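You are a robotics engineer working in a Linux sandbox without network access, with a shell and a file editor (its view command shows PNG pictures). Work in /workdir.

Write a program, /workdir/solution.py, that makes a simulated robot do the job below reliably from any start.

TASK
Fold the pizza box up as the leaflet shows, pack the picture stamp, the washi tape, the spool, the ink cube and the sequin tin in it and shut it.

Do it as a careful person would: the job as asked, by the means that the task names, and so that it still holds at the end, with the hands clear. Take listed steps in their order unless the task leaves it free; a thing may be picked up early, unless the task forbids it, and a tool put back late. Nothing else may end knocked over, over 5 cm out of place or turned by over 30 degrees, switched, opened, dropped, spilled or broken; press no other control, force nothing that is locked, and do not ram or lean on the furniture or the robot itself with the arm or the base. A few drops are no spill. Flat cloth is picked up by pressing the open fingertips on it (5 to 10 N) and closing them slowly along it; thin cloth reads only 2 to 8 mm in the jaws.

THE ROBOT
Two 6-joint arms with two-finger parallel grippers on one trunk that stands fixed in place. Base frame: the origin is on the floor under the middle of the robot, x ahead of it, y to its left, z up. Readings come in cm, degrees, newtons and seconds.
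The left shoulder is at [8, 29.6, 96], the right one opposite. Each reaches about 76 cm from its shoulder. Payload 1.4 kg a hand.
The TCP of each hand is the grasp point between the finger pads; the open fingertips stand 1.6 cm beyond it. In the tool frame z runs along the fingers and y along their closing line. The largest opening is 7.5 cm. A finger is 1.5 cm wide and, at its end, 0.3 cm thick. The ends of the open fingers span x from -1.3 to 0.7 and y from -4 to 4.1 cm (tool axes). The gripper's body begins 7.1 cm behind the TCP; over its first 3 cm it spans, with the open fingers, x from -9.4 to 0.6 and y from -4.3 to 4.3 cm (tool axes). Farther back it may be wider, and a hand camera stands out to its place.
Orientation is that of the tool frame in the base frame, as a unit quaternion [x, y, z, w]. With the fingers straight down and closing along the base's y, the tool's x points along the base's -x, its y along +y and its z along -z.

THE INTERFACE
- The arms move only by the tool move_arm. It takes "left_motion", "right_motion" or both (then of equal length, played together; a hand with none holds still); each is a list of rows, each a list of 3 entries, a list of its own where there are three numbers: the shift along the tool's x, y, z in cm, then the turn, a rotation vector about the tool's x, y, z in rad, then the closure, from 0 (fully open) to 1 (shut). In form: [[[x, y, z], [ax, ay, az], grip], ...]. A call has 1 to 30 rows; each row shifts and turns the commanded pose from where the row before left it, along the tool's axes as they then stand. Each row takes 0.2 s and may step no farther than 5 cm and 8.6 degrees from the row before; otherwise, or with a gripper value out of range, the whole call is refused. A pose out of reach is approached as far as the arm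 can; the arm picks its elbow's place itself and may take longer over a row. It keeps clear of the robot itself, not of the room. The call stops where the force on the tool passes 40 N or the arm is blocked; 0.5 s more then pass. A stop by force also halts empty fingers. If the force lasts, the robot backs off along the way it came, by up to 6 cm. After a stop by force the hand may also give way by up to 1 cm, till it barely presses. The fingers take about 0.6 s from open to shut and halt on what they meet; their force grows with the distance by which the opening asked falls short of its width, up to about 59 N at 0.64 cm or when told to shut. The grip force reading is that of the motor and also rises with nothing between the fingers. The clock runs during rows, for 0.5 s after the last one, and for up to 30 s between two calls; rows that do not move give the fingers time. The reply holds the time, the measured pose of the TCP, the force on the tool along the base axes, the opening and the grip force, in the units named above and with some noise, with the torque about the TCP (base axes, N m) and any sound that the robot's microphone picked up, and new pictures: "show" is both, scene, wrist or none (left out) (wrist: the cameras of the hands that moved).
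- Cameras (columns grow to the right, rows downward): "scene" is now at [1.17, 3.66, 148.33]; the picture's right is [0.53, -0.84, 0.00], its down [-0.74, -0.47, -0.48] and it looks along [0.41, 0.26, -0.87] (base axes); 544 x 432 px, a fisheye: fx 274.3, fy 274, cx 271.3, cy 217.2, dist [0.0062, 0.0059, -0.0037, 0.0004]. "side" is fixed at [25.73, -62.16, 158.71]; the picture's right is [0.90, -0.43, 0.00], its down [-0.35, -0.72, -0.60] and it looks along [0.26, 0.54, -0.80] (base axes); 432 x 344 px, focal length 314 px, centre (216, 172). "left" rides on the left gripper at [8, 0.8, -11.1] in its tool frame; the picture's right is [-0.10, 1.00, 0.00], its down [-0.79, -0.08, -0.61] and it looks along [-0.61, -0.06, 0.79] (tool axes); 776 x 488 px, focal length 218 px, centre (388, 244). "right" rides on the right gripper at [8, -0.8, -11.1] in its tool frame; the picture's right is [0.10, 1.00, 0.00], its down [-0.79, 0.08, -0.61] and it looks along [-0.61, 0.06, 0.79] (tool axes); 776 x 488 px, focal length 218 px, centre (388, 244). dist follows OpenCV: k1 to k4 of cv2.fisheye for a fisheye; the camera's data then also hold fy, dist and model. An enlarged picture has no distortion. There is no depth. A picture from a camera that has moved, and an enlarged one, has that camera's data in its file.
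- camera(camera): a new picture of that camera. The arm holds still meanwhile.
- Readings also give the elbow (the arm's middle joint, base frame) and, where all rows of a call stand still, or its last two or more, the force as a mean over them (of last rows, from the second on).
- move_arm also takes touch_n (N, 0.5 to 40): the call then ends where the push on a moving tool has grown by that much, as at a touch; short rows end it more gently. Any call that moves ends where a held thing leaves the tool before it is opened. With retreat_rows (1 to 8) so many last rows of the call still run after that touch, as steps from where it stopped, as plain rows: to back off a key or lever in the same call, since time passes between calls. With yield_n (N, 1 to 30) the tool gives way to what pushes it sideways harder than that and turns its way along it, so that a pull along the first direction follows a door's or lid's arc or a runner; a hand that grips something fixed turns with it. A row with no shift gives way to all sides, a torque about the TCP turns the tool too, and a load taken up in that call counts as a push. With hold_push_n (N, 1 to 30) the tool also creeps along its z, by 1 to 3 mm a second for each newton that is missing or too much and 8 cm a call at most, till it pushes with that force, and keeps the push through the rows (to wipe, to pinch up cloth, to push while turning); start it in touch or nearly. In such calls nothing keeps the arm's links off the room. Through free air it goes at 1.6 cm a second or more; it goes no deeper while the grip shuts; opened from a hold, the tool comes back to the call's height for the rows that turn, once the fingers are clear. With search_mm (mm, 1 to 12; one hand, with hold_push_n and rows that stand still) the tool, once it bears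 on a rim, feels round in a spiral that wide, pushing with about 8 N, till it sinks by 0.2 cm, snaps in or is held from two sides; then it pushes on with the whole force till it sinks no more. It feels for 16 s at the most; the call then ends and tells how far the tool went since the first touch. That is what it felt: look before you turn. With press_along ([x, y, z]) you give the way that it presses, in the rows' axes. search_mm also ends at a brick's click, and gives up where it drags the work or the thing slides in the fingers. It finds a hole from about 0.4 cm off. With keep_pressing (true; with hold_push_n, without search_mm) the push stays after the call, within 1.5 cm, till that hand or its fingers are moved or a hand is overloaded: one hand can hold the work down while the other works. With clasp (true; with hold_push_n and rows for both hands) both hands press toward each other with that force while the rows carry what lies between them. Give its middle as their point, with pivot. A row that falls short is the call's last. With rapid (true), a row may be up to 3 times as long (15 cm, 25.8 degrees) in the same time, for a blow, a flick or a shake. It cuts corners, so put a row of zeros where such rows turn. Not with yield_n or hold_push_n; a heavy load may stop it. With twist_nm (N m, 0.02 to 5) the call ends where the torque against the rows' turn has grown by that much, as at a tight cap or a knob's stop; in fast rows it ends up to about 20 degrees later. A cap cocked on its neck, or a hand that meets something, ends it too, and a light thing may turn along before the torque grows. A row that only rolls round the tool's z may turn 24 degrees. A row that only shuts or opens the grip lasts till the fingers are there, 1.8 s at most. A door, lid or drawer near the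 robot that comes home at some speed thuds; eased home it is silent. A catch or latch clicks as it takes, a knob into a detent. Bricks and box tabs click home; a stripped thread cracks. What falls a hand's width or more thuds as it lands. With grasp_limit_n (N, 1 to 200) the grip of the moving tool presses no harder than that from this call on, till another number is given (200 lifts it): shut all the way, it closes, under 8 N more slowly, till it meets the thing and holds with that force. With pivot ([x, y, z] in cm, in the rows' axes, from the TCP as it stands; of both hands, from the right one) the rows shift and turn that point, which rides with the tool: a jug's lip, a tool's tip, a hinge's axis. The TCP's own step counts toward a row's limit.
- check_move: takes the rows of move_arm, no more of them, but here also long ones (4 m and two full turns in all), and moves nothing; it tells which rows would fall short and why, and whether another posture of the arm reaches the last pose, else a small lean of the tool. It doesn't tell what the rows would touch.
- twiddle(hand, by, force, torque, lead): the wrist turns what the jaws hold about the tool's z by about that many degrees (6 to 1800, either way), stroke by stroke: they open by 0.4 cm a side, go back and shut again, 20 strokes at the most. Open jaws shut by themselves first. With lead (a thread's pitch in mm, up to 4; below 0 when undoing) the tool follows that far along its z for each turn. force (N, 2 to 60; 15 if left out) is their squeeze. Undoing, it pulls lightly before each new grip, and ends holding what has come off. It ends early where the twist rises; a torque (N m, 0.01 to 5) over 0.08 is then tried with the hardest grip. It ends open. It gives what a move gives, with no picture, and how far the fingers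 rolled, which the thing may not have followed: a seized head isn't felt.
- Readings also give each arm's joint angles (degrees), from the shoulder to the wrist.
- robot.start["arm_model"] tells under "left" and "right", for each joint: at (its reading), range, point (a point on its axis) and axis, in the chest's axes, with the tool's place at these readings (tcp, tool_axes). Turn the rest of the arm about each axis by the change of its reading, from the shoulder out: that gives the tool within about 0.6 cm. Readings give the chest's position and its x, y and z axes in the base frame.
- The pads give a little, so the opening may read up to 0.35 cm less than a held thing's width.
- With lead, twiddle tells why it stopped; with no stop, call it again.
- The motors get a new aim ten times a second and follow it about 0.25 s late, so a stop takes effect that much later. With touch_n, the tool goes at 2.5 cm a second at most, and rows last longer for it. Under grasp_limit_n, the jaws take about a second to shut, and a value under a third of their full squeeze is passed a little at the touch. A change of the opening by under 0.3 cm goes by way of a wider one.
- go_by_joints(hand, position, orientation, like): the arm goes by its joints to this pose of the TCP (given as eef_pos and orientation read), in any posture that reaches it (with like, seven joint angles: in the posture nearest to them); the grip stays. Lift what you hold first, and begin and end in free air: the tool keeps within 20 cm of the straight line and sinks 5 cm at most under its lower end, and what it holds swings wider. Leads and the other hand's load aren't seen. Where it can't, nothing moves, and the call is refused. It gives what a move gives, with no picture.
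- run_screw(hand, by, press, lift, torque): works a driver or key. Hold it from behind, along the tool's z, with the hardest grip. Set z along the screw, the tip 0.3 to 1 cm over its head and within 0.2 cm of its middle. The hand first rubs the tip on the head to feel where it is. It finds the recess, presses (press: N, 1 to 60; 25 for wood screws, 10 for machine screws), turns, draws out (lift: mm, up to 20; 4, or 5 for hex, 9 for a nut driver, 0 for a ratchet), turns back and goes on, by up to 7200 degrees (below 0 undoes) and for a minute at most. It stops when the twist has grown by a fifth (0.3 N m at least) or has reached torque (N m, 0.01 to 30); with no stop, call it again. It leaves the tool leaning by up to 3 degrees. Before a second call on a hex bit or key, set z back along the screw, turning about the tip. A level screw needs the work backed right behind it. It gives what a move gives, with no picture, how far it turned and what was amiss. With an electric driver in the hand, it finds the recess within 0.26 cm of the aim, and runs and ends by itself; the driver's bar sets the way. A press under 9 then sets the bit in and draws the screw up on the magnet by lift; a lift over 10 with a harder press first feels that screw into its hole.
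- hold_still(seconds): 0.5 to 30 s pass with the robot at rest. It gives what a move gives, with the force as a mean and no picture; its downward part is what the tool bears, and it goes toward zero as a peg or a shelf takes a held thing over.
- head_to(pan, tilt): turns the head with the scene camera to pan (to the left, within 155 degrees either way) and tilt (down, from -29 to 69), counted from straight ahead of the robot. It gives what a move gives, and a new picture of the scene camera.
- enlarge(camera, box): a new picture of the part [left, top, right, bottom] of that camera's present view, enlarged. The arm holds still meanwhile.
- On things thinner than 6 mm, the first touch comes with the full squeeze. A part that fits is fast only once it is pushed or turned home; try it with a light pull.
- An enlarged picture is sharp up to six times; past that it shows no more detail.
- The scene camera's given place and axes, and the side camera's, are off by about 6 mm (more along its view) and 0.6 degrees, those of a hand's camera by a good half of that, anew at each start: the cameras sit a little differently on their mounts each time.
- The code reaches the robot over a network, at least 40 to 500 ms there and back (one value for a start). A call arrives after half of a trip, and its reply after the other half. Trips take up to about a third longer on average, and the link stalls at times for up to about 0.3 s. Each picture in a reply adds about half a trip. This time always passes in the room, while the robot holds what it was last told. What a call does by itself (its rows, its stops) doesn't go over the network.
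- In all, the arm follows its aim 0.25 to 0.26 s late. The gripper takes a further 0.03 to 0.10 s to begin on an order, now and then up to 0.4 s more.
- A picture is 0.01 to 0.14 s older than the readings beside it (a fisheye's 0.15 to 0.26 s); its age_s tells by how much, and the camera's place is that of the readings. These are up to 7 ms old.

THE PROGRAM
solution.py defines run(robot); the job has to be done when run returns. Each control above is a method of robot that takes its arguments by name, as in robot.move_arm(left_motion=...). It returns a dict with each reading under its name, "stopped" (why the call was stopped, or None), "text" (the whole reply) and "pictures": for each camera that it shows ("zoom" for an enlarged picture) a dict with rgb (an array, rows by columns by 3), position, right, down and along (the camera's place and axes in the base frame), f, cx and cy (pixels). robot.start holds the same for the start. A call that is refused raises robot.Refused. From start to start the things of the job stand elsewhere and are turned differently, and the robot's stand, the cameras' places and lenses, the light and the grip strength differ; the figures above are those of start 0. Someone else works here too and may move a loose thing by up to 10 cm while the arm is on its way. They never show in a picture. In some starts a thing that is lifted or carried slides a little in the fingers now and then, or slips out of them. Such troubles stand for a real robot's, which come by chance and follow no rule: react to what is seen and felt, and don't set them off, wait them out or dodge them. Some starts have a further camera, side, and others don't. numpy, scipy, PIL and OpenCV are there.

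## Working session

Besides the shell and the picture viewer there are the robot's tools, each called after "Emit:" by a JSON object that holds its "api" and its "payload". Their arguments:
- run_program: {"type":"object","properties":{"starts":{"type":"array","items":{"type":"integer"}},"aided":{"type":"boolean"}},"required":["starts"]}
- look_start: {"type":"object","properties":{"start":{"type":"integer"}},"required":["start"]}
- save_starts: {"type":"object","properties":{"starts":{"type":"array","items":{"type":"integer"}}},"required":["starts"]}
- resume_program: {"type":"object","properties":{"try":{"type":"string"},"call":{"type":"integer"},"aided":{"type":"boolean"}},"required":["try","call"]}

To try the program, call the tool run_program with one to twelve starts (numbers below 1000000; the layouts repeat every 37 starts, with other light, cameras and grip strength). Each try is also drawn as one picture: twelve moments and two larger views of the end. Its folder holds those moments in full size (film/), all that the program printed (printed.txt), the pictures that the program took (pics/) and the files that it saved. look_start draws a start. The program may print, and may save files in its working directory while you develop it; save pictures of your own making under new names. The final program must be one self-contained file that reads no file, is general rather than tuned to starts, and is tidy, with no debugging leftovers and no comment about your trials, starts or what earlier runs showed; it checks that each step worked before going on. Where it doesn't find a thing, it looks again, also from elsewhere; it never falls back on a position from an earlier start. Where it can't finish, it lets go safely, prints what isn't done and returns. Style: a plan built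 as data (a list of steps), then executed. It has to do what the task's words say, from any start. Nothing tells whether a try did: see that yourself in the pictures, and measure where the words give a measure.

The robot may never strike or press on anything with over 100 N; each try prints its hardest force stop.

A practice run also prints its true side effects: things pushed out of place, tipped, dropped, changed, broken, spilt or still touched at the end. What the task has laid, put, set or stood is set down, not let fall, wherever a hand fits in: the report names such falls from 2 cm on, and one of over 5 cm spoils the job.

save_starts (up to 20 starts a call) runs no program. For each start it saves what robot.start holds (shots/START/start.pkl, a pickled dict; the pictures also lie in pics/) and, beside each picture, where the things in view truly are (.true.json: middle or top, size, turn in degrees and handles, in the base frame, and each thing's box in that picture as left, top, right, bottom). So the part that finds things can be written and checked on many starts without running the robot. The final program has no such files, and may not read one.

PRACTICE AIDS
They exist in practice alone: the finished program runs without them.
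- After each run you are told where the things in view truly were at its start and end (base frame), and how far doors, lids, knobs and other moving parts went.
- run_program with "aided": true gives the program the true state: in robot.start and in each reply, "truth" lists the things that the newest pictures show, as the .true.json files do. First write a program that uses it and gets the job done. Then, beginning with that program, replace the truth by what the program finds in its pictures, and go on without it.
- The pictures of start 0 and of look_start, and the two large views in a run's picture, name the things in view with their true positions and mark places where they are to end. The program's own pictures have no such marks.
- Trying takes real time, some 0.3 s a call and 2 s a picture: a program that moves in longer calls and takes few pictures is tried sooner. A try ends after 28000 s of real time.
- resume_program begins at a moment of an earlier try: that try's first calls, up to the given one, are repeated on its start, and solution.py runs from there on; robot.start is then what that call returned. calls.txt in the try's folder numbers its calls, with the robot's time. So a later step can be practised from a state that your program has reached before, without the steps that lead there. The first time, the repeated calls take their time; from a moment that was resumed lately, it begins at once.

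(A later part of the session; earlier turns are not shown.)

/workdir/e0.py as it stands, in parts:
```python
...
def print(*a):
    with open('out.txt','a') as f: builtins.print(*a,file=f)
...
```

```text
done: stand the sides up
done: crease the sides
done: turn the ears in
done: raise the front wall
done: roll the inner wall into its slots
done: stand the wings up
done: stand the flap up
done: pack the goods
done: set right any that have shifted
done: raise the back wall
done: shut the lid
done: press the tabs home

start 327: the program ran to its end; ended at 1758 s after 852 calls; force stops 3, the hardest at 40 N; side effects: none; picture: runs/110_start327/film.png
truly, at the start (base frame, cm): pizza box middle [42.2, -17.1, 74.1], turned 177.0 degrees; picture stamp middle [45.4, 30.0, 75.9], turned 3.0 degrees; pizza box inside top [42.2, -17.3, 74.3], turned 177.0 degrees; washi tape middle [45.7, 39.2, 75.7], turned -3.0 degrees; spool middle [52.9, 34.2, 76.3], turned -3.0 degrees; ink cube middle [52.6, 24.6, 75.8], turned -12.0 degrees; sequin tin middle [45.0, 20.8, 75.9], turned -3.0 degrees; pizza box right front ear middle [32.1, -5.3, 74.1], turned to -0.0 degrees (shut 90.0, open 0.0); pizza box right side middle [31.5, -16.6, 74.1], turned to -0.0 degrees (shut 90.0, open 0.0); goods board middle [48.8, 29.8, 74.4], turned -3.0 degrees; pizza box front wall middle [42.7, -5.9, 74.1], turned to -0.0 degrees (shut 90.0, open 0.0); pizza box wall top middle [42.9, -3.0, 74.1], turned to -0.0 degrees (shut 90.0, open 0.0); pizza box inner wall middle [43.0, -0.2, 74.1], turned to -0.0 degrees (shut 90.0, open 0.0); pizza box right back ear middle [30.9, -27.7, 74.1], turned to 0.0 degrees (shut 90.0, open 0.0); pizza box left front ear middle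 [53.4, -6.4, 74.1], turned to -0.0 degrees (shut 90.0, open 0.0); pizza box back wall middle [41.6, -28.3, 74.1], turned to -0.0 degrees (shut 90.0, open 0.0)
truly, at the end (base frame, cm): pizza box middle [39.3, -10.1, 74.1], turned -167.0 degrees; picture stamp middle [37.1, -14.5, 75.4], turned -77.0 degrees; pizza box inside top [39.4, -10.2, 74.3], turned -167.0 degrees; washi tape middle [43.4, -14.8, 75.2], turned -95.0 degrees; spool middle [42.0, -9.8, 75.8], turned -76.0 degrees; ink cube middle [41.4, -5.6, 75.3], turned -76.0 degrees; sequin tin middle [35.9, -8.1, 75.4], turned -67.0 degrees; pizza box right back ear middle [36.0, -19.4, 76.7], turned to 89.5 degrees (shut 90.0, open 0.0); pizza box back wall middle [41.3, -18.6, 76.7], turned to 87.6 degrees (shut 90.0, open 0.0); goods board middle [48.8, 29.8, 74.4], turned -3.0 degrees; pizza box left back ear middle [46.3, -17.0, 76.7], turned to 89.5 degrees (shut 90.0, open 0.0); pizza box right lid wing middle [32.1, -12.1, 77.1], turned to 96.5 degrees (shut 90.0, open 0.0); pizza box right side middle [31.3, -11.9, 76.7], turned to 89.5 degrees (shut 90.0, open 0.0); pizza box lid middle [39.5, -10.7, 79.0], turned to 93.8 degrees (shut 90.0, open 0.0); pizza box left lid wing middle [46.9, -8.8, 77.1], turned to 90.4 degrees (shut 90.0, open 0.0); pizza box left side middle [47.3, -8.2, 76.7], turned to 89.6 degrees (shut 90.0, open 0.0)
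truly, parts that move: pizza box right front ear turns from 90 (shut) to 0 (open) degrees: -0 at the start, -27.8 to 156.4 on the way, 89.6 at the end; pizza box right side turns from 90 (shut) to 0 (open) degrees: -0 at the start, -0 to 148.3 on the way, 89.5 at the end; pizza box front wall turns from 90 (shut) to 0 (open) degrees: -0 at the start, -5.9 to 90.5 on the way, 89.5 at the end; pizza box wall top turns from 90 (shut) to 0 (open) degrees: -0 at the start, -0.4 to 97.8 on the way, 86.5 at the end; pizza box inner wall turns from 90 (shut) to 0 (open) degrees: -0 at the start, -0.1 to 107.6 on the way, 94 at the end; pizza box right back ear turns from 90 (shut) to 0 (open) degrees: 0 at the start, -27.9 to 161.8 on the way, 89.5 at the end; pizza box left front ear turns from 90 (shut) to 0 (open) degrees: -0 at the start, -36.1 to 145.2 on the way, 89.6 at the end; pizza box back wall turns from 90 (shut) to 0 (open) degrees: -0 at the start, -0.5 to 90.5 on the way, 87.6 at the end
done: stand the sides up
done: crease the sides
done: turn the ears in
done: raise the front wall
done: roll the inner wall into its slots
done: stand the wings up
done: stand the flap up
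done: pack the goods
done: set right any that have shifted
done: raise the back wall
done: shut the lid
done: press the tabs home

start 328: the program ran to its end; ended at 2283 s after 1013 calls; force stops 2, the hardest at 40 N; side effects: none; picture: runs/110_start328/film.png
truly, at the start (base frame, cm): pizza box middle [47.4, -13.6, 74.1], turned -174.0 degrees; picture stamp middle [43.7, 22.9, 75.9], turned 126.0 degrees; pizza box inside top [47.4, -13.8, 74.3], turned -174.0 degrees; washi tape middle [35.8, 18.2, 75.7], turned 120.0 degrees; spool middle [36.1, 26.9, 76.3], turned 120.0 degrees; ink cube middle [44.3, 31.8, 75.8], turned 111.0 degrees; sequin tin middle [51.7, 27.5, 75.9], turned 120.0 degrees; pizza box right front ear middle [35.5, -3.6, 74.1], turned to -0.0 degrees (shut 90.0, open 0.0); pizza box right side middle [36.8, -14.8, 74.1], turned to -0.0 degrees (shut 90.0, open 0.0); pizza box front wall middle [46.2, -2.5, 74.1], turned to -0.0 degrees (shut 90.0, open 0.0); pizza box wall top middle [45.9, 0.4, 74.1], turned to -0.0 degrees (shut 90.0, open 0.0); pizza box inner wall middle [45.5, 3.2, 74.1], turned to -0.0 degrees (shut 90.0, open 0.0); goods board middle [42.0, 25.9, 74.4], turned 120.0 degrees; pizza box right back ear middle [38.0, -25.9, 74.1], turned to 0.0 degrees (shut 90.0, open 0.0); pizza box left front ear middle [56.8, -1.3, 74.1], turned to -0.0 degrees (shut 90.0, open 0.0); pizza box back wall middle [48.7, -24.8, 74.1], turned to -0.0 degrees (shut 90.0, open 0.0)
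truly, at the end (base frame, cm): pizza box middle [38.1, -8.8, 74.1], turned -171.0 degrees; picture stamp middle [35.5, -13.0, 75.4], turned 98.0 degrees; pizza box inside top [38.1, -9.0, 74.3], turned -171.0 degrees; washi tape middle [41.8, -13.7, 75.2], turned 111.0 degrees; spool middle [40.7, -8.0, 75.8], turned 51.0 degrees; ink cube middle [40.7, -4.0, 75.3], turned 8.0 degrees; sequin tin middle [34.8, -6.6, 75.4], turned 36.0 degrees; goods board middle [42.0, 25.9, 74.4], turned 120.0 degrees; pizza box right back ear middle [34.1, -17.9, 76.7], turned to 89.5 degrees (shut 90.0, open 0.0); pizza box back wall middle [39.4, -17.5, 76.7], turned to 87.6 degrees (shut 90.0, open 0.0); pizza box left back ear middle [44.6, -16.3, 76.7], turned to 89.4 degrees (shut 90.0, open 0.0); pizza box lid middle [38.2, -9.5, 79.1], turned to 93.4 degrees (shut 90.0, open 0.0); pizza box right lid wing middle [30.5, -10.4, 77.1], turned to 90.0 degrees (shut 90.0, open 0.0); pizza box right side middle [30.0, -10.0, 76.7], turned to 89.4 degrees (shut 90.0, open 0.0); blue napkin middle [64.4, -55.8, 76.4], its own corners [[69.9, -50.1, 77.9], [63.5, -51.1, 75.3], [59.2, -66.0, 77.3], [72.2, -58.5, 75.4]], 25% lying open; pizza box left lid wing middle [45.7, -8.1, 77.1], turned to 91.2 degrees (shut 90.0, open 0.0)
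truly, parts that move: pizza box right front ear turns from 90 (shut) to 0 (open) degrees: -0 at the start, -31.3 to 156.3 on the way, 89.6 at the end; pizza box right side turns from 90 (shut) to 0 (open) degrees: -0 at the start, -0 to 149.1 on the way, 89.4 at the end; pizza box front wall turns from 90 (shut) to 0 (open) degrees: -0 at the start, -3.5 to 90.5 on the way, 89.5 at the end; pizza box wall top turns from 90 (shut) to 0 (open) degrees: -0 at the start, -1.1 to 96.7 on the way, 87.7 at the end; pizza box inner wall turns from 90 (shut) to 0 (open) degrees: -0 at the start, -0.3 to 101.8 on the way, 92.8 at the end; pizza box right back ear turns from 90 (shut) to 0 (open) degrees: 0 at the start, -31.8 to 162.1 on the way, 89.5 at the end; pizza box left front ear turns from 90 (shut) to 0 (open) degrees: -0 at the start, -20.4 to 155.8 on the way, 89.6 at the end; pizza box back wall turns from 90 (shut) to 0 (open) degrees: -0 at the start, -0.8 to 90.5 on the way, 87.6 at the end
done: stand the sides up
done: crease the sides
done: turn the ears in
done: raise the front wall
done: roll the inner wall into its slots
done: stand the wings up
done: stand the flap up
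done: pack the goods
done: set right any that have shifted
done: raise the back wall
done: shut the lid
done: press the tabs home

start 329: the program ran to its end; ended at 1604 s after 757 calls; force stops 1, the hardest at 40 N; side effects: none; picture: runs/110_start329/film.png
truly, at the start (base frame, cm): pizza box middle [37.6, -12.9, 74.1], turned 160.0 degrees; picture stamp middle [42.7, 22.1, 75.9], turned -11.0 degrees; pizza box inside top [37.6, -13.1, 74.3], turned 160.0 degrees; washi tape middle [45.2, 31.0, 75.7], turned -17.0 degrees; spool middle [51.0, 24.4, 76.3], turned -17.0 degrees; ink cube middle [48.3, 15.2, 75.8], turned -26.0 degrees; sequin tin middle [40.0, 13.4, 75.9], turned -17.0 degrees; pizza box right side middle [27.5, -9.3, 74.1], turned to -0.0 degrees (shut 90.0, open 0.0); pizza box right front ear middle [31.3, 1.3, 74.1], turned to -0.0 degrees (shut 90.0, open 0.0); pizza box front wall middle [41.4, -2.3, 74.1], turned to -0.0 degrees (shut 90.0, open 0.0); pizza box wall top middle [42.4, 0.4, 74.1], turned to -0.0 degrees (shut 90.0, open 0.0); pizza box right back ear middle [23.8, -19.8, 74.1], turned to 0.0 degrees (shut 90.0, open 0.0); pizza box inner wall middle [43.3, 3.1, 74.1], turned to -0.0 degrees (shut 90.0, open 0.0); pizza box back wall middle [33.8, -23.5, 74.1], turned to -0.0 degrees (shut 90.0, open 0.0); pizza box left side middle [47.7, -16.5, 74.1], turned to -0.0 degrees (shut 90.0, open 0.0); pizza box left front ear middle [51.5, -5.9, 74.1], turned to -0.0 degrees (shut 90.0, open 0.0)
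truly, at the end (base frame, cm): pizza box middle [35.3, -12.9, 74.1], turned -173.0 degrees; picture stamp middle [32.5, -17.0, 75.4], turned -83.0 degrees; pizza box inside top [35.3, -13.1, 74.3], turned -173.0 degrees; washi tape middle [38.8, -18.1, 75.2], turned -101.0 degrees; spool middle [37.9, -13.2, 75.8], turned -87.0 degrees; ink cube middle [37.7, -8.6, 75.3], turned -83.0 degrees; sequin tin middle [32.1, -10.7, 75.4], turned -42.0 degrees; pizza box right back ear middle [31.0, -21.8, 76.7], turned to 89.4 degrees (shut 90.0, open 0.0); pizza box back wall middle [36.3, -21.6, 76.7], turned to 87.7 degrees (shut 90.0, open 0.0); pizza box left back ear middle [41.5, -20.6, 76.7], turned to 89.5 degrees (shut 90.0, open 0.0); pizza box lid middle [35.3, -13.6, 79.0], turned to 94.1 degrees (shut 90.0, open 0.0); pizza box right lid wing middle [27.9, -14.2, 77.0], turned to 97.4 degrees (shut 90.0, open 0.0); pizza box right side middle [27.1, -13.9, 76.7], turned to 89.6 degrees (shut 90.0, open 0.0); goods board middle [46.0, 21.2, 74.4], turned -17.0 degrees; pizza box left lid wing middle [43.0, -12.4, 77.0], turned to 90.0 degrees (shut 90.0, open 0.0); pizza box left side middle [43.4, -11.9, 76.7], turned to 89.8 degrees (shut 90.0, open 0.0)
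truly, parts that move: pizza box right side turns from 90 (shut) to 0 (open) degrees: -0 at the start, -0 to 147.6 on the way, 89.6 at the end; pizza box right front ear turns from 90 (shut) to 0 (open) degrees: -0 at the start, -27.4 to 156.1 on the way, 89.6 at the end; pizza box front wall turns from 90 (shut) to 0 (open) degrees: -0 at the start, -5.3 to 90.5 on the way, 89.5 at the end; pizza box wall top turns from 90 (shut) to 0 (open) degrees: -0 at the start, -0.1 to 96.9 on the way, 88.1 at the end; pizza box right back ear turns from 90 (shut) to 0 (open) degrees: 0 at the start, -27.8 to 161.3 on the way, 89.4 at the end; pizza box inner wall turns from 90 (shut) to 0 (open) degrees: -0 at the start, -0.2 to 105.7 on the way, 92 at the end; pizza box back wall turns from 90 (shut) to 0 (open) degrees: -0 at the start, -4.8 to 90.5 on the way, 87.7 at the end; pizza box left side turns from 90 (shut) to 0 (open) degrees: -0 at the start, -0 to 151.8 on the way, 89.8 at the end
done: stand the sides up
done: crease the sides
done: turn the ears in
done: raise the front wall
done: roll the inner wall into its slots
done: stand the wings up
done: stand the flap up
done: pack the goods
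done: set right any that have shifted
done: raise the back wall
done: shut the lid
done: press the tabs home

start 330: the program ran to its end; ended at 1583 s after 764 calls; force stops 2, the hardest at 40 N; side effects: none; picture: runs/110_start330/film.png
truly, at the start (base frame, cm): pizza box middle [36.9, -29.0, 74.1], turned -170.0 degrees; picture stamp middle [34.0, 11.2, 75.9], turned -19.0 degrees; pizza box inside top [37.0, -29.2, 74.3], turned -170.0 degrees; washi tape middle [37.7, 19.7, 75.7], turned -25.0 degrees; spool middle [42.5, 12.4, 76.3], turned -25.0 degrees; ink cube middle [38.7, 3.6, 75.8], turned -34.0 degrees; sequin tin middle [30.2, 2.9, 75.9], turned -25.0 degrees; pizza box right front ear middle [24.5, -19.7, 74.1], turned to -0.0 degrees (shut 90.0, open 0.0); pizza box wall top middle [34.6, -15.1, 74.1], turned to -0.0 degrees (shut 90.0, open 0.0); pizza box front wall middle [35.1, -18.0, 74.1], turned to -0.0 degrees (shut 90.0, open 0.0); pizza box inner wall middle [34.1, -12.3, 74.1], turned to -0.0 degrees (shut 90.0, open 0.0); pizza box right side middle [26.4, -30.8, 74.1], turned to -0.0 degrees (shut 90.0, open 0.0); pizza box left front ear middle [45.6, -16.2, 74.1], turned to -0.0 degrees (shut 90.0, open 0.0); pizza box left side middle [47.5, -27.2, 74.1], turned to -0.0 degrees (shut 90.0, open 0.0); pizza box right back ear middle [28.3, -41.8, 74.1], turned to 0.0 degrees (shut 90.0, open 0.0); pizza box back wall middle [38.8, -40.1, 74.1], turned to -0.0 degrees (shut 90.0, open 0.0)
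truly, at the end (base frame, cm): pizza box middle [40.9, -19.6, 74.1], turned 177.0 degrees; picture stamp middle [37.6, -22.8, 75.4], turned -93.0 degrees; pizza box inside top [40.9, -19.8, 74.3], turned 177.0 degrees; washi tape middle [43.5, -24.2, 75.2], turned -177.0 degrees; spool middle [43.4, -19.4, 75.8], turned -162.0 degrees; ink cube middle [44.1, -15.4, 75.3], turned -1.0 degrees; sequin tin middle [38.0, -16.7, 75.4], turned -174.0 degrees; pizza box right back ear middle [35.2, -27.7, 76.7], turned to 89.6 degrees (shut 90.0, open 0.0); pizza box back wall middle [40.5, -28.4, 76.7], turned to 87.7 degrees (shut 90.0, open 0.0); pizza box left back ear middle [45.8, -28.2, 76.7], turned to 89.5 degrees (shut 90.0, open 0.0); pizza box lid middle [40.9, -20.3, 78.9], turned to 94.6 degrees (shut 90.0, open 0.0); pizza box right lid wing middle [33.2, -19.7, 76.9], turned to 89.7 degrees (shut 90.0, open 0.0); pizza box right side middle [32.8, -19.2, 76.7], turned to 89.7 degrees (shut 90.0, open 0.0); pizza box left lid wing middle [48.5, -20.4, 76.9], turned to 92.4 degrees (shut 90.0, open 0.0); pizza box left side middle [49.1, -20.0, 76.7], turned to 89.9 degrees (shut 90.0, open 0.0); pizza box wall top middle [41.3, -11.3, 79.3], turned to 90.0 degrees (shut 90.0, open 0.0)
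truly, parts that move: pizza box right front ear turns from 90 (shut) to 0 (open) degrees: -0 at the start, -28.6 to 156.1 on the way, 89.6 at the end; pizza box wall top turns from 90 (shut) to 0 (open) degrees: -0 at the start, -0.2 to 96.3 on the way, 90 at the end; pizza box front wall turns from 90 (shut) to 0 (open) degrees: -0 at the start, -3.7 to 90.5 on the way, 89.5 at the end; pizza box inner wall turns from 90 (shut) to 0 (open) degrees: -0 at the start, -0.6 to 107 on the way, 90.5 at the end; pizza box right side turns from 90 (shut) to 0 (open) degrees: -0 at the start, -0 to 148.5 on the way, 89.7 at the end; pizza box left front ear turns from 90 (shut) to 0 (open) degrees: -0 at the start, -52.2 to 149.4 on the way, 89.6 at the end; pizza box left side turns from 90 (shut) to 0 (open) degrees: -0 at the start, -0 to 154.9 on the way, 89.9 at the end; pizza box right back ear turns from 90 (shut) to 0 (open) degrees: 0 at the start, -29.1 to 162.5 on the way, 89.6 at the end
done: stand the sides up
done: crease the sides
done: turn the ears in
done: raise the front wall
done: roll the inner wall into its slots
done: stand the wings up
done: stand the flap up
done: pack the goods
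done: set right any that have shifted
done: raise the back wall
done: shut the lid
done: press the tabs home

start 331: the program ran to its end; ended at 1740 s after 735 calls; force stops 0; side effects: none; picture: runs/110_start331/film.png
truly, at the start (base frame, cm): pizza box middle [33.0, -30.9, 74.1], turned -172.0 degrees; picture stamp middle [43.1, 7.2, 75.9], turned -79.0 degrees; pizza box inside top [33.0, -31.1, 74.3], turned -172.0 degrees; washi tape middle [52.2, 8.3, 75.7], turned -85.0 degrees; spool middle [48.3, 0.5, 76.3], turned -85.0 degrees; ink cube middle [38.8, -0.6, 75.8], turned -94.0 degrees; sequin tin middle [33.9, 6.4, 75.9], turned -85.0 degrees; pizza box front wall middle [31.4, -19.8, 74.1], turned to -0.0 degrees (shut 90.0, open 0.0); pizza box wall top middle [31.0, -17.0, 74.1], turned to -0.0 degrees (shut 90.0, open 0.0); pizza box inner wall middle [30.6, -14.1, 74.1], turned to -0.0 degrees (shut 90.0, open 0.0); pizza box left front ear middle [42.0, -18.3, 74.1], turned to -0.0 degrees (shut 90.0, open 0.0); pizza box left side middle [43.6, -29.4, 74.1], turned to -0.0 degrees (shut 90.0, open 0.0); pizza box right front ear middle [20.8, -21.3, 74.1], turned to -0.0 degrees (shut 90.0, open 0.0); pizza box right side middle [22.4, -32.4, 74.1], turned to -0.0 degrees (shut 90.0, open 0.0); pizza box back wall middle [34.6, -42.1, 74.1], turned to -0.0 degrees (shut 90.0, open 0.0); pizza box left back ear middle [45.2, -40.5, 74.1], turned to 0.0 degrees (shut 90.0, open 0.0)
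truly, at the end (base frame, cm): pizza box middle [33.6, -18.0, 74.1], turned -173.0 degrees; picture stamp middle [30.9, -22.3, 75.4], turned -84.0 degrees; pizza box inside top [33.6, -18.2, 74.3], turned -173.0 degrees; washi tape middle [37.1, -22.6, 75.2], turned 147.0 degrees; spool middle [36.1, -17.7, 75.8], turned -18.0 degrees; ink cube middle [36.0, -13.4, 75.3], turned -83.0 degrees; sequin tin middle [30.5, -15.7, 75.4], turned -123.0 degrees; pizza box right back ear middle [29.3, -26.9, 76.7], turned to 89.5 degrees (shut 90.0, open 0.0); pizza box back wall middle [34.7, -26.7, 76.7], turned to 87.7 degrees (shut 90.0, open 0.0); pizza box left back ear middle [39.9, -25.6, 76.7], turned to 89.7 degrees (shut 90.0, open 0.0); pizza box lid middle [33.7, -18.7, 78.9], turned to 94.5 degrees (shut 90.0, open 0.0); pizza box right lid wing middle [26.3, -19.4, 77.0], turned to 97.4 degrees (shut 90.0, open 0.0); pizza box right side middle [25.5, -19.0, 76.7], turned to 89.7 degrees (shut 90.0, open 0.0); pizza box left lid wing middle [41.3, -17.5, 76.9], turned to 89.5 degrees (shut 90.0, open 0.0); pizza box left side middle [41.7, -17.0, 76.7], turned to 89.6 degrees (shut 90.0, open 0.0); pizza box wall top middle [32.6, -9.7, 79.3], turned to 90.4 degrees (shut 90.0, open 0.0)
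truly, parts that move: pizza box front wall turns from 90 (shut) to 0 (open) degrees: -0 at the start, -8.2 to 90.5 on the way, 89.5 at the end; pizza box wall top turns from 90 (shut) to 0 (open) degrees: -0 at the start, -0.3 to 97.8 on the way, 90.4 at the end; pizza box inner wall turns from 90 (shut) to 0 (open) degrees: -0 at the start, -0.1 to 101.2 on the way, 90.1 at the end; pizza box left front ear turns from 90 (shut) to 0 (open) degrees: -0 at the start, -27.9 to 150.9 on the way, 89.6 at the end; pizza box left side turns from 90 (shut) to 0 (open) degrees: -0 at the start, -0 to 148.4 on the way, 89.6 at the end; pizza box right front ear turns from 90 (shut) to 0 (open) degrees: -0 at the start, -29.3 to 155.7 on the way, 89.6 at the end; pizza box right side turns from 90 (shut) to 0 (open) degrees: -0 at the start, -0 to 148.7 on the way, 89.7 at the end; pizza box back wall turns from 90 (shut) to 0 (open) degrees: -0 at the start, -1.2 to 90.5 on the way, 87.7 at the end
done: stand the sides up
done: crease the sides
done: turn the ears in
done: raise the front wall
done: roll the inner wall into its slots
done: stand the wings up
done: stand the flap up
done: pack the goods
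done: set right any that have shifted
done: raise the back wall
done: shut the lid
done: press the tabs home

start 332: the program ran to its end; ended at 2106 s after 953 calls; force stops 1, the hardest at 40 N; side effects: none; picture: runs/110_start332/film.png
truly, at the start (base frame, cm): pizza box middle [52.2, -11.2, 74.1], turned 157.0 degrees; picture stamp middle [47.2, 31.2, 75.9], turned -45.0 degrees; pizza box inside top [52.1, -11.4, 74.3], turned 157.0 degrees; washi tape middle [54.3, 37.1, 75.7], turned -51.0 degrees; spool middle [55.3, 28.4, 76.3], turned -51.0 degrees; ink cube middle [48.0, 22.3, 75.8], turned -60.0 degrees; sequin tin middle [40.1, 25.4, 75.9], turned -51.0 degrees; pizza box right side middle [42.3, -7.0, 74.1], turned to -0.0 degrees (shut 90.0, open 0.0); pizza box right back ear middle [37.9, -17.3, 74.1], turned to 0.0 degrees (shut 90.0, open 0.0); pizza box right front ear middle [46.8, 3.3, 74.1], turned to -0.0 degrees (shut 90.0, open 0.0); pizza box right lid wing middle [34.5, -27.8, 74.1], turned to 0.0 degrees (shut 90.0, open 0.0); goods board middle [49.4, 28.5, 74.4], turned -51.0 degrees; pizza box back wall middle [47.7, -21.5, 74.1], turned to -0.0 degrees (shut 90.0, open 0.0); pizza box front wall middle [56.6, -0.9, 74.1], turned to -0.0 degrees (shut 90.0, open 0.0); pizza box wall top middle [57.7, 1.8, 74.1], turned to -0.0 degrees (shut 90.0, open 0.0); pizza box inner wall middle [58.9, 4.4, 74.1], turned to -0.0 degrees (shut 90.0, open 0.0)
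truly, at the end (base frame, cm): pizza box middle [41.9, -8.3, 74.1], turned -165.0 degrees; picture stamp middle [39.9, -12.9, 75.4], turned -75.0 degrees; pizza box inside top [42.0, -8.5, 74.3], turned -165.0 degrees; washi tape middle [46.1, -12.3, 75.2], turned -143.0 degrees; spool middle [44.5, -7.5, 75.8], turned -128.0 degrees; ink cube middle [43.8, -3.5, 75.3], turned -75.0 degrees; sequin tin middle [38.5, -6.6, 75.4], turned -127.0 degrees; pizza box right back ear middle [39.0, -17.7, 76.7], turned to 89.5 degrees (shut 90.0, open 0.0); goods board middle [49.4, 28.5, 74.4], turned -51.0 degrees; pizza box back wall middle [44.2, -16.8, 76.7], turned to 87.6 degrees (shut 90.0, open 0.0); pizza box right lid wing middle [34.6, -10.7, 77.0], turned to 90.2 degrees (shut 90.0, open 0.0); pizza box right side middle [34.1, -10.4, 76.7], turned to 89.8 degrees (shut 90.0, open 0.0); pizza box left back ear middle [49.2, -15.0, 76.7], turned to 89.4 degrees (shut 90.0, open 0.0); pizza box lid middle [42.1, -9.0, 79.0], turned to 93.8 degrees (shut 90.0, open 0.0); pizza box left lid wing middle [49.4, -6.8, 77.1], turned to 93.9 degrees (shut 90.0, open 0.0)
truly, parts that move: pizza box right side turns from 90 (shut) to 0 (open) degrees: -0 at the start, -0 to 146.7 on the way, 89.8 at the end; pizza box right back ear turns from 90 (shut) to 0 (open) degrees: 0 at the start, -24.5 to 162 on the way, 89.5 at the end; pizza box right front ear turns from 90 (shut) to 0 (open) degrees: -0 at the start, -24.1 to 155.7 on the way, 89.6 at the end; pizza box right lid wing turns from 90 (shut) to 0 (open) degrees: 0 at the start, 0 to 158.8 on the way, 90.2 at the end; pizza box back wall turns from 90 (shut) to 0 (open) degrees: -0 at the start, -4.2 to 90.5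 on the way, 87.6 at the end; pizza box front wall turns from 90 (shut) to 0 (open) degrees: -0 at the start, -7.2 to 90.5 on the way, 89.5 at the end; pizza box wall top turns from 90 (shut) to 0 (open) degrees: -0 at the start, -1.6 to 97.1 on the way, 88.1 at the end; pizza box inner wall turns from 90 (shut) to 0 (open) degrees: -0 at the start, -0.2 to 107.8 on the way, 92.4 at the end
done: stand the sides up
done: crease the sides
done: turn the ears in
done: raise the front wall
done: roll the inner wall into its slots
done: stand the wings up
done: stand the flap up
done: pack the goods
done: set right any that have shifted
done: raise the back wall
done: shut the lid
done: press the tabs home

start 333: the program ran to its end; ended at 1812 s after 843 calls; force stops 1, the hardest at 40 N; side effects: none; picture: runs/110_start333/film.png
truly, at the start (base frame, cm): pizza box middle [50.9, -13.6, 74.1], turned 153.0 degrees; picture stamp middle [49.8, 21.5, 75.9], turned -59.0 degrees; pizza box inside top [50.9, -13.7, 74.3], turned 153.0 degrees; washi tape middle [58.1, 25.5, 75.7], turned -65.0 degrees; spool middle [57.0, 16.9, 76.3], turned -65.0 degrees; ink cube middle [48.4, 12.7, 75.8], turned -74.0 degrees; sequin tin middle [41.5, 17.6, 75.9], turned -65.0 degrees; goods board middle [51.3, 18.4, 74.4], turned -65.0 degrees; pizza box right side middle [41.4, -8.7, 74.1], turned to 0.0 degrees (shut 90.0, open 0.0); pizza box right back ear middle [36.3, -18.6, 74.1], turned to 0.0 degrees (shut 90.0, open 0.0); pizza box right front ear middle [46.6, 1.3, 74.1], turned to -0.0 degrees (shut 90.0, open 0.0); pizza box right lid wing middle [32.1, -28.9, 74.1], turned to 0.0 degrees (shut 90.0, open 0.0); pizza box back wall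 middle [45.8, -23.6, 74.1], turned to -0.0 degrees (shut 90.0, open 0.0); pizza box inner wall middle [58.7, 1.5, 74.1], turned to -0.0 degrees (shut 90.0, open 0.0); pizza box wall top middle [57.4, -1.1, 74.1], turned to -0.0 degrees (shut 90.0, open 0.0); pizza box front wall middle [56.1, -3.6, 74.1], turned to -0.0 degrees (shut 90.0, open 0.0)
truly, at the end (base frame, cm): pizza box middle [44.6, -5.5, 74.1], turned -169.0 degrees; picture stamp middle [42.4, -10.6, 75.4], turned -79.0 degrees; pizza box inside top [44.6, -5.7, 74.3], turned -169.0 degrees; washi tape middle [48.3, -10.1, 75.2], turned -150.0 degrees; spool middle [47.1, -5.1, 75.8], turned -156.0 degrees; ink cube middle [46.7, -0.4, 75.3], turned 101.0 degrees; sequin tin middle [41.1, -4.3, 75.4], turned -10.0 degrees; pizza box right back ear middle [40.9, -14.7, 76.7], turned to 89.5 degrees (shut 90.0, open 0.0); pizza box back wall middle [46.2, -14.1, 76.7], turned to 87.6 degrees (shut 90.0, open 0.0); goods board middle [51.3, 18.4, 74.4], turned -65.0 degrees; pizza box right lid wing middle [37.0, -7.3, 77.0], turned to 88.7 degrees (shut 90.0, open 0.0); pizza box right side middle [36.6, -7.0, 76.7], turned to 90.4 degrees (shut 90.0, open 0.0); pizza box left back ear middle [51.3, -12.7, 76.7], turned to 89.4 degrees (shut 90.0, open 0.0); pizza box lid middle [44.7, -6.2, 79.0], turned to 94.1 degrees (shut 90.0, open 0.0)
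truly, parts that move: pizza box right side turns from 90 (shut) to 0 (open) degrees: 0 at the start, 0 to 150.3 on the way, 90.4 at the end; pizza box right back ear turns from 90 (shut) to 0 (open) degrees: 0 at the start, -36.3 to 163 on the way, 89.5 at the end; pizza box right front ear turns from 90 (shut) to 0 (open) degrees: -0 at the start, -35.9 to 156.5 on the way, 89.6 at the end; pizza box right lid wing turns from 90 (shut) to 0 (open) degrees: 0 at the start, 0 to 157.1 on the way, 88.7 at the end; pizza box back wall turns from 90 (shut) to 0 (open) degrees: -0 at the start, -0.8 to 90.6 on the way, 87.6 at the end; pizza box inner wall turns from 90 (shut) to 0 (open) degrees: -0 at the start, -0.2 to 107.9 on the way, 92.1 at the end; pizza box wall top turns from 90 (shut) to 0 (open) degrees: -0 at the start, -0.3 to 97.2 on the way, 87.1 at the end; pizza box front wall turns from 90 (shut) to 0 (open) degrees: -0 at the start, -3 to 90.5 on the way, 89.4 at the end
done: stand the sides up
done: crease the sides
done: turn the ears in
done: raise the front wall
done: roll the inner wall into its slots
done: stand the wings up
done: stand the flap up
done: pack the goods
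done: set right any that have shifted
done: raise the back wall
done: shut the lid
done: press the tabs home

start 334: the program ran to its end; ended at 1790 s after 714 calls; force stops 0; side effects: none; picture: runs/110_start334/film.png
truly, at the start (base frame, cm): pizza box middle [51.2, -23.7, 74.1], turned -6.0 degrees; picture stamp middle [51.0, 17.4, 75.9], turned 80.0 degrees; pizza box inside top [51.2, -23.5, 74.3], turned -6.0 degrees; washi tape middle [42.1, 19.7, 75.7], turned 74.0 degrees; spool middle [48.5, 25.6, 76.3], turned 74.0 degrees; ink cube middle [57.8, 23.2, 75.8], turned 65.0 degrees; sequin tin middle [59.8, 15.0, 75.9], turned 74.0 degrees; pizza box left back ear middle [41.6, -11.5, 74.1], turned to 0.0 degrees (shut 90.0, open 0.0); pizza box left side middle [40.5, -22.7, 74.1], turned to -0.0 degrees (shut 90.0, open 0.0); pizza box left lid wing middle [43.7, -0.6, 74.1], turned to 0.0 degrees (shut 90.0, open 0.0); pizza box back wall middle [52.3, -12.5, 74.1], turned to -0.0 degrees (shut 90.0, open 0.0); pizza box lid middle [53.3, -1.9, 74.1], turned to 0.0 degrees (shut 90.0, open 0.0); pizza box left front ear middle [39.4, -33.9, 74.1], turned to -0.0 degrees (shut 90.0, open 0.0); pizza box lid flap middle [54.4, 8.3, 74.1], turned to 0.0 degrees (shut 90.0, open 0.0); pizza box front wall middle [50.1, -34.9, 74.1], turned to -0.0 degrees (shut 90.0, open 0.0); pizza box right back ear middle [62.9, -13.6, 74.1], turned to 0.0 degrees (shut 90.0, open 0.0)
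truly, at the end (base frame, cm): pizza box middle [46.3, -16.0, 74.1], turned 18.0 degrees; picture stamp middle [48.1, -11.7, 75.4], turned 108.0 degrees; pizza box inside top [46.2, -15.8, 74.3], turned 18.0 degrees; washi tape middle [42.2, -12.5, 75.2], turned 123.0 degrees; spool middle [44.0, -17.3, 75.8], turned 3.0 degrees; ink cube middle [45.4, -22.0, 75.3], turned 19.0 degrees; sequin tin middle [49.9, -17.7, 75.4], turned 47.0 degrees; pizza box left front ear middle [43.9, -25.6, 76.7], turned to 89.6 degrees (shut 90.0, open 0.0); pizza box wall top middle [48.9, -23.9, 79.3], turned to 90.1 degrees (shut 90.0, open 0.0); pizza box left side middle [38.5, -18.6, 76.7], turned to 89.5 degrees (shut 90.0, open 0.0); pizza box left lid wing middle [39.0, -17.9, 77.0], turned to 96.6 degrees (shut 90.0, open 0.0); pizza box front wall middle [49.0, -24.2, 76.7], turned to 89.5 degrees (shut 90.0, open 0.0); pizza box inner wall middle [48.8, -23.6, 76.7], turned to 90.4 degrees (shut 90.0, open 0.0); pizza box lid flap middle [48.7, -23.2, 76.7], turned to 84.4 degrees (shut 90.0, open 0.0); pizza box lid middle [46.1, -15.3, 79.0], turned to 93.9 degrees (shut 90.0, open 0.0); pizza box right front ear middle [53.8, -22.3, 76.6], turned to 89.6 degrees (shut 90.0, open 0.0)
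truly, parts that move: pizza box left back ear turns from 90 (shut) to 0 (open) degrees: 0 at the start, -35 to 162.2 on the way, 90 at the end; pizza box left side turns from 90 (shut) to 0 (open) degrees: -0 at the start, -0 to 150 on the way, 89.5 at the end; pizza box left lid wing turns from 90 (shut) to 0 (open) degrees: 0 at the start, 0 to 162.8 on the way, 96.6 at the end; pizza box back wall turns from 90 (shut) to 0 (open) degrees: -0 at the start, -3 to 90.5 on the way, 88 at the end; pizza box lid turns from 90 (shut) to 0 (open) degrees: 0 at the start, -1.3 to 93.9 on the way, 93.9 at the end; pizza box left front ear turns from 90 (shut) to 0 (open) degrees: -0 at the start, -34.6 to 156.2 on the way, 89.6 at the end; pizza box lid flap turns from 90 (shut) to 0 (open) degrees: 0 at the start, 0 to 115.1 on the way, 84.4 at the end; pizza box front wall turns from 90 (shut) to 0 (open) degrees: -0 at the start, -0.2 to 90.5 on the way, 89.5 at the end
done: stand the sides up
done: crease the sides
done: turn the ears in
done: raise the front wall
done: roll the inner wall into its slots
done: stand the wings up
done: stand the flap up
done: pack the goods
done: set right any that have shifted
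done: raise the back wall
done: shut the lid
done: press the tabs home

start 335: the program ran to its end; ended at 1861 s after 890 calls; force stops 2, the hardest at 44 N; side effects: none; picture: runs/110_start335/film.png
truly, at the start (base frame, cm): pizza box middle [41.4, -6.7, 74.1], turned -179.0 degrees; picture stamp middle [49.4, 34.9, 75.9], turned 143.0 degrees; pizza box inside top [41.4, -6.8, 74.3], turned -179.0 degrees; washi tape middle [43.4, 28.0, 75.7], turned 137.0 degrees; spool middle [41.0, 36.4, 76.3], turned 137.0 degrees; ink cube middle [47.4, 43.6, 75.8], turned 128.0 degrees; sequin tin middle [55.7, 41.7, 75.9], turned 137.0 degrees; pizza box right front ear middle [30.5, 4.4, 74.1], turned to -0.0 degrees (shut 90.0, open 0.0); pizza box right side middle [30.7, -6.9, 74.1], turned to -0.0 degrees (shut 90.0, open 0.0); pizza box front wall middle [41.2, 4.6, 74.1], turned to -0.0 degrees (shut 90.0, open 0.0); pizza box wall top middle [41.2, 7.4, 74.1], turned to -0.0 degrees (shut 90.0, open 0.0); pizza box inner wall middle [41.1, 10.3, 74.1], turned to -0.0 degrees (shut 90.0, open 0.0); pizza box right back ear middle [31.0, -18.0, 74.1], turned to 0.0 degrees (shut 90.0, open 0.0); pizza box back wall middle [41.7, -17.9, 74.1], turned to -0.0 degrees (shut 90.0, open 0.0); pizza box left front ear middle [51.9, 4.8, 74.1], turned to -0.0 degrees (shut 90.0, open 0.0); pizza box left side middle [52.2, -6.5, 74.1], turned to -0.0 degrees (shut 90.0, open 0.0)
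truly, at the end (base frame, cm): pizza box middle [48.0, 9.5, 74.1], turned 179.0 degrees; picture stamp middle [44.8, 5.9, 75.4], turned 89.0 degrees; pizza box inside top [48.0, 9.4, 74.3], turned 179.0 degrees; washi tape middle [50.7, 4.1, 75.2], turned 44.0 degrees; spool middle [50.5, 9.2, 75.8], turned 78.0 degrees; ink cube middle [51.1, 13.7, 75.3], turned -1.0 degrees; sequin tin middle [44.8, 12.2, 75.4], turned 31.0 degrees; goods board middle [46.9, 37.1, 74.4], turned 137.0 degrees; pizza box right front ear middle [42.9, 17.9, 76.7], turned to 89.6 degrees (shut 90.0, open 0.0); pizza box wall top middle [48.1, 17.9, 79.3], turned to 88.4 degrees (shut 90.0, open 0.0); pizza box front wall middle [48.1, 18.2, 76.7], turned to 89.5 degrees (shut 90.0, open 0.0); pizza box inner wall middle [48.1, 17.6, 76.8], turned to 92.1 degrees (shut 90.0, open 0.0); pizza box lid flap middle [48.1, 17.1, 76.6], turned to 83.8 degrees (shut 90.0, open 0.0); pizza box left front ear middle [53.4, 17.8, 76.7], turned to 89.6 degrees (shut 90.0, open 0.0); pizza box right side middle [39.9, 9.6, 76.7], turned to 89.6 degrees (shut 90.0, open 0.0); pizza box right lid wing middle [40.3, 9.2, 77.0], turned to 89.8 degrees (shut 90.0, open 0.0)
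truly, parts that move: pizza box right front ear turns from 90 (shut) to 0 (open) degrees: -0 at the start, -36.1 to 156.6 on the way, 89.6 at the end; pizza box right side turns from 90 (shut) to 0 (open) degrees: -0 at the start, -0 to 150.4 on the way, 89.6 at the end; pizza box front wall turns from 90 (shut) to 0 (open) degrees: -0 at the start, -1.9 to 90.5 on the way, 89.5 at the end; pizza box wall top turns from 90 (shut) to 0 (open) degrees: -0 at the start, -0.1 to 97.1 on the way, 88.4 at the end; pizza box inner wall turns from 90 (shut) to 0 (open) degrees: -0 at the start, -0.2 to 106.1 on the way, 92.1 at the end; pizza box right back ear turns from 90 (shut) to 0 (open) degrees: 0 at the start, -36.6 to 162.3 on the way, 89.5 at the end; pizza box back wall turns from 90 (shut) to 0 (open) degrees: -0 at the start, -0.7 to 90.6 on the way, 87.7 at the end; pizza box left front ear turns from 90 (shut) to 0 (open) degrees: -0 at the start, -35.5 to 156.8 on the way, 89.6 at the end
done: stand the sides up
done: crease the sides
done: turn the ears in
done: raise the front wall
done: roll the inner wall into its slots
done: stand the wings up
done: stand the flap up
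done: pack the goods
done: set right any that have shifted
done: raise the back wall
done: shut the lid
done: press the tabs home
```

```bash
cd /workdir; ls runs/110_start324 runs/110_start324/film; python3 -c "
from PIL import Image;import glob
print(Image.open('runs/110_start324/film.png').size,[Image.open(f).size for f in sorted(glob.glob('runs/110_start324/film/*.png'))])"; cmp solution.py runs/110_start335/solution.py && echo same
```

```text
runs/110_start324:
calls.txt
film
film.png
pics
printed.txt
solution.py

runs/110_start324/film:
00_0s.png
01_47s.png
02_104s.png
03_138s.png
04_221s.png
05_342s.png
06_532s.png
07_663s.png
08_824s.png
09_1017s.png
10_1255s.png
11_1525s.png
(1280, 1000) [(640, 400), (640, 400), (640, 400), (640, 400), (640, 400), (640, 400), (640, 400), (640, 400), (640, 400), (640, 400), (640, 400), (640, 400)]
same
```

View /workdir/runs/110_start326/film.png

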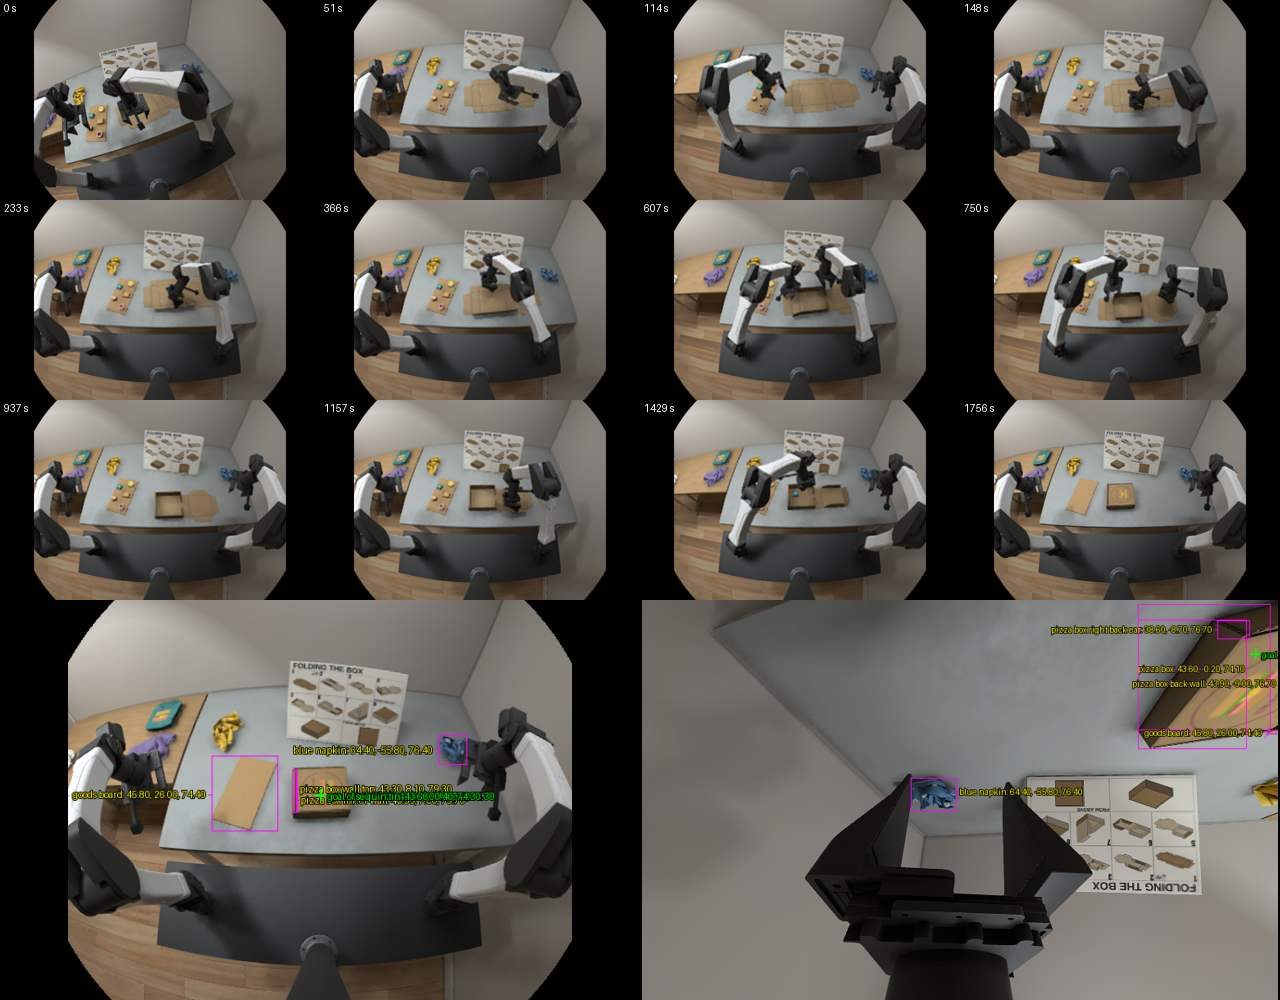

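```bash
cd /workdir; python3 - <<'E'
from PIL import Image,ImageDraw
import glob,numpy as np
A=Image.new('RGB',(4*440,3*277));B=Image.new('RGB',(4*440,3*260))
for i,s in enumerate(range(324,336)):
    f=sorted([p for p in glob.glob(f'runs/110_start{s}/pics/*.png') if 'left' in p or 'right' in p],key=lambda p:int(p.split('/')[-1].split('_')[0]))
    im=Image.open(f[-3]).convert('RGB').crop((188,20,588,272)).resize((440,277),Image.LANCZOS);ImageDraw.Draw(im).text((4,4),str(s),fill='red');A.paste(im,(i%4*440,i//4*277))
    im=Image.open(sorted(glob.glob(f'runs/110_start{s}/film/*.png'))[-1]).convert('RGB').crop((190,120,440,268)).resize((440,260),Image.LANCZOS);ImageDraw.Draw(im).text((4,4),str(s),fill='red');B.paste(im,(i%4*440,i//4*260))
A.save('pics/endA.png');B.save('pics/endB.png')
R={324:((37.3,-13.1,-173),[(34.6,-17.2),(41.1,-18.5),(40,-13.6),(39.9,-9.2),(34.1,-11.2)]),
325:((40.1,-14.5,-174),[(37.2,-18.8),(43.5,-18.5),(42.8,-13.7),(42.8,-9.9),(36.7,-12.1)]),
326:((43.6,-.2,-178),[(40.7,-4.5),(46.8,-5.8),(46.3,-1.1),(46.4,3.6),(40.6,2)]),
327:((39.3,-10.1,-167),[(37.1,-14.5),(43.4,-14.8),(42,-9.8),(41.4,-5.6),(35.9,-8.1)]),
328:((38.1,-8.8,-171),[(35.5,-13),(41.8,-13.7),(40.7,-8),(40.7,-4),(34.8,-6.6)]),
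329:((35.3,-12.9,-173),[(32.5,-17),(38.8,-18.1),(37.9,-13.2),(37.7,-8.6),(32.1,-10.7)]),
330:((40.9,-19.6,177),[(37.6,-22.8),(43.5,-24.2),(43.4,-19.4),(44.1,-15.4),(38,-16.7)]),
331:((33.6,-18,-173),[(30.9,-22.3),(37.1,-22.6),(36.1,-17.7),(36,-13.4),(30.5,-15.7)]),
332:((41.9,-8.3,-165),[(39.9,-12.9),(46.1,-12.3),(44.5,-7.5),(43.8,-3.5),(38.5,-6.6)]),
333:((44.6,-5.5,-169),[(42.4,-10.6),(48.3,-10.1),(47.1,-5.1),(46.7,-.4),(41.1,-4.3)]),
334:((46.3,-16,18),[(48.1,-11.7),(42.2,-12.5),(44,-17.3),(45.4,-22),(49.9,-17.7)]),
335:((48,9.5,179),[(44.8,5.9),(50.7,4.1),(50.5,9.2),(51.1,13.7),(44.8,12.2)])}
for s,((x,y,a),G) in R.items():
    z=(np.array([complex(*g) for g in G])-complex(x,y))*np.exp(-1j*np.radians(a));print(s,round(abs(z.real).max(),1),round(abs(z.imag).max(),1),end=' | ')
E
echo; grep -h -i "stop\|thud\|left the\|held" runs/110_start3*/calls.txt | cut -c1-160 | head -30
```

```text
324 3.2 5.8 | 325 3.3 4.3 | 326 3.0 5.7 | 327 3.1 5.5 | 328 3.3 5.4 | 329 3.3 5.6 | 330 3.1 4.5 | 331 3.2 5.0 | 332 3.1 5.0 | 333 3.2 5.2 | 334 3.0 5.4 | 335 3.2 5.4 | 
```

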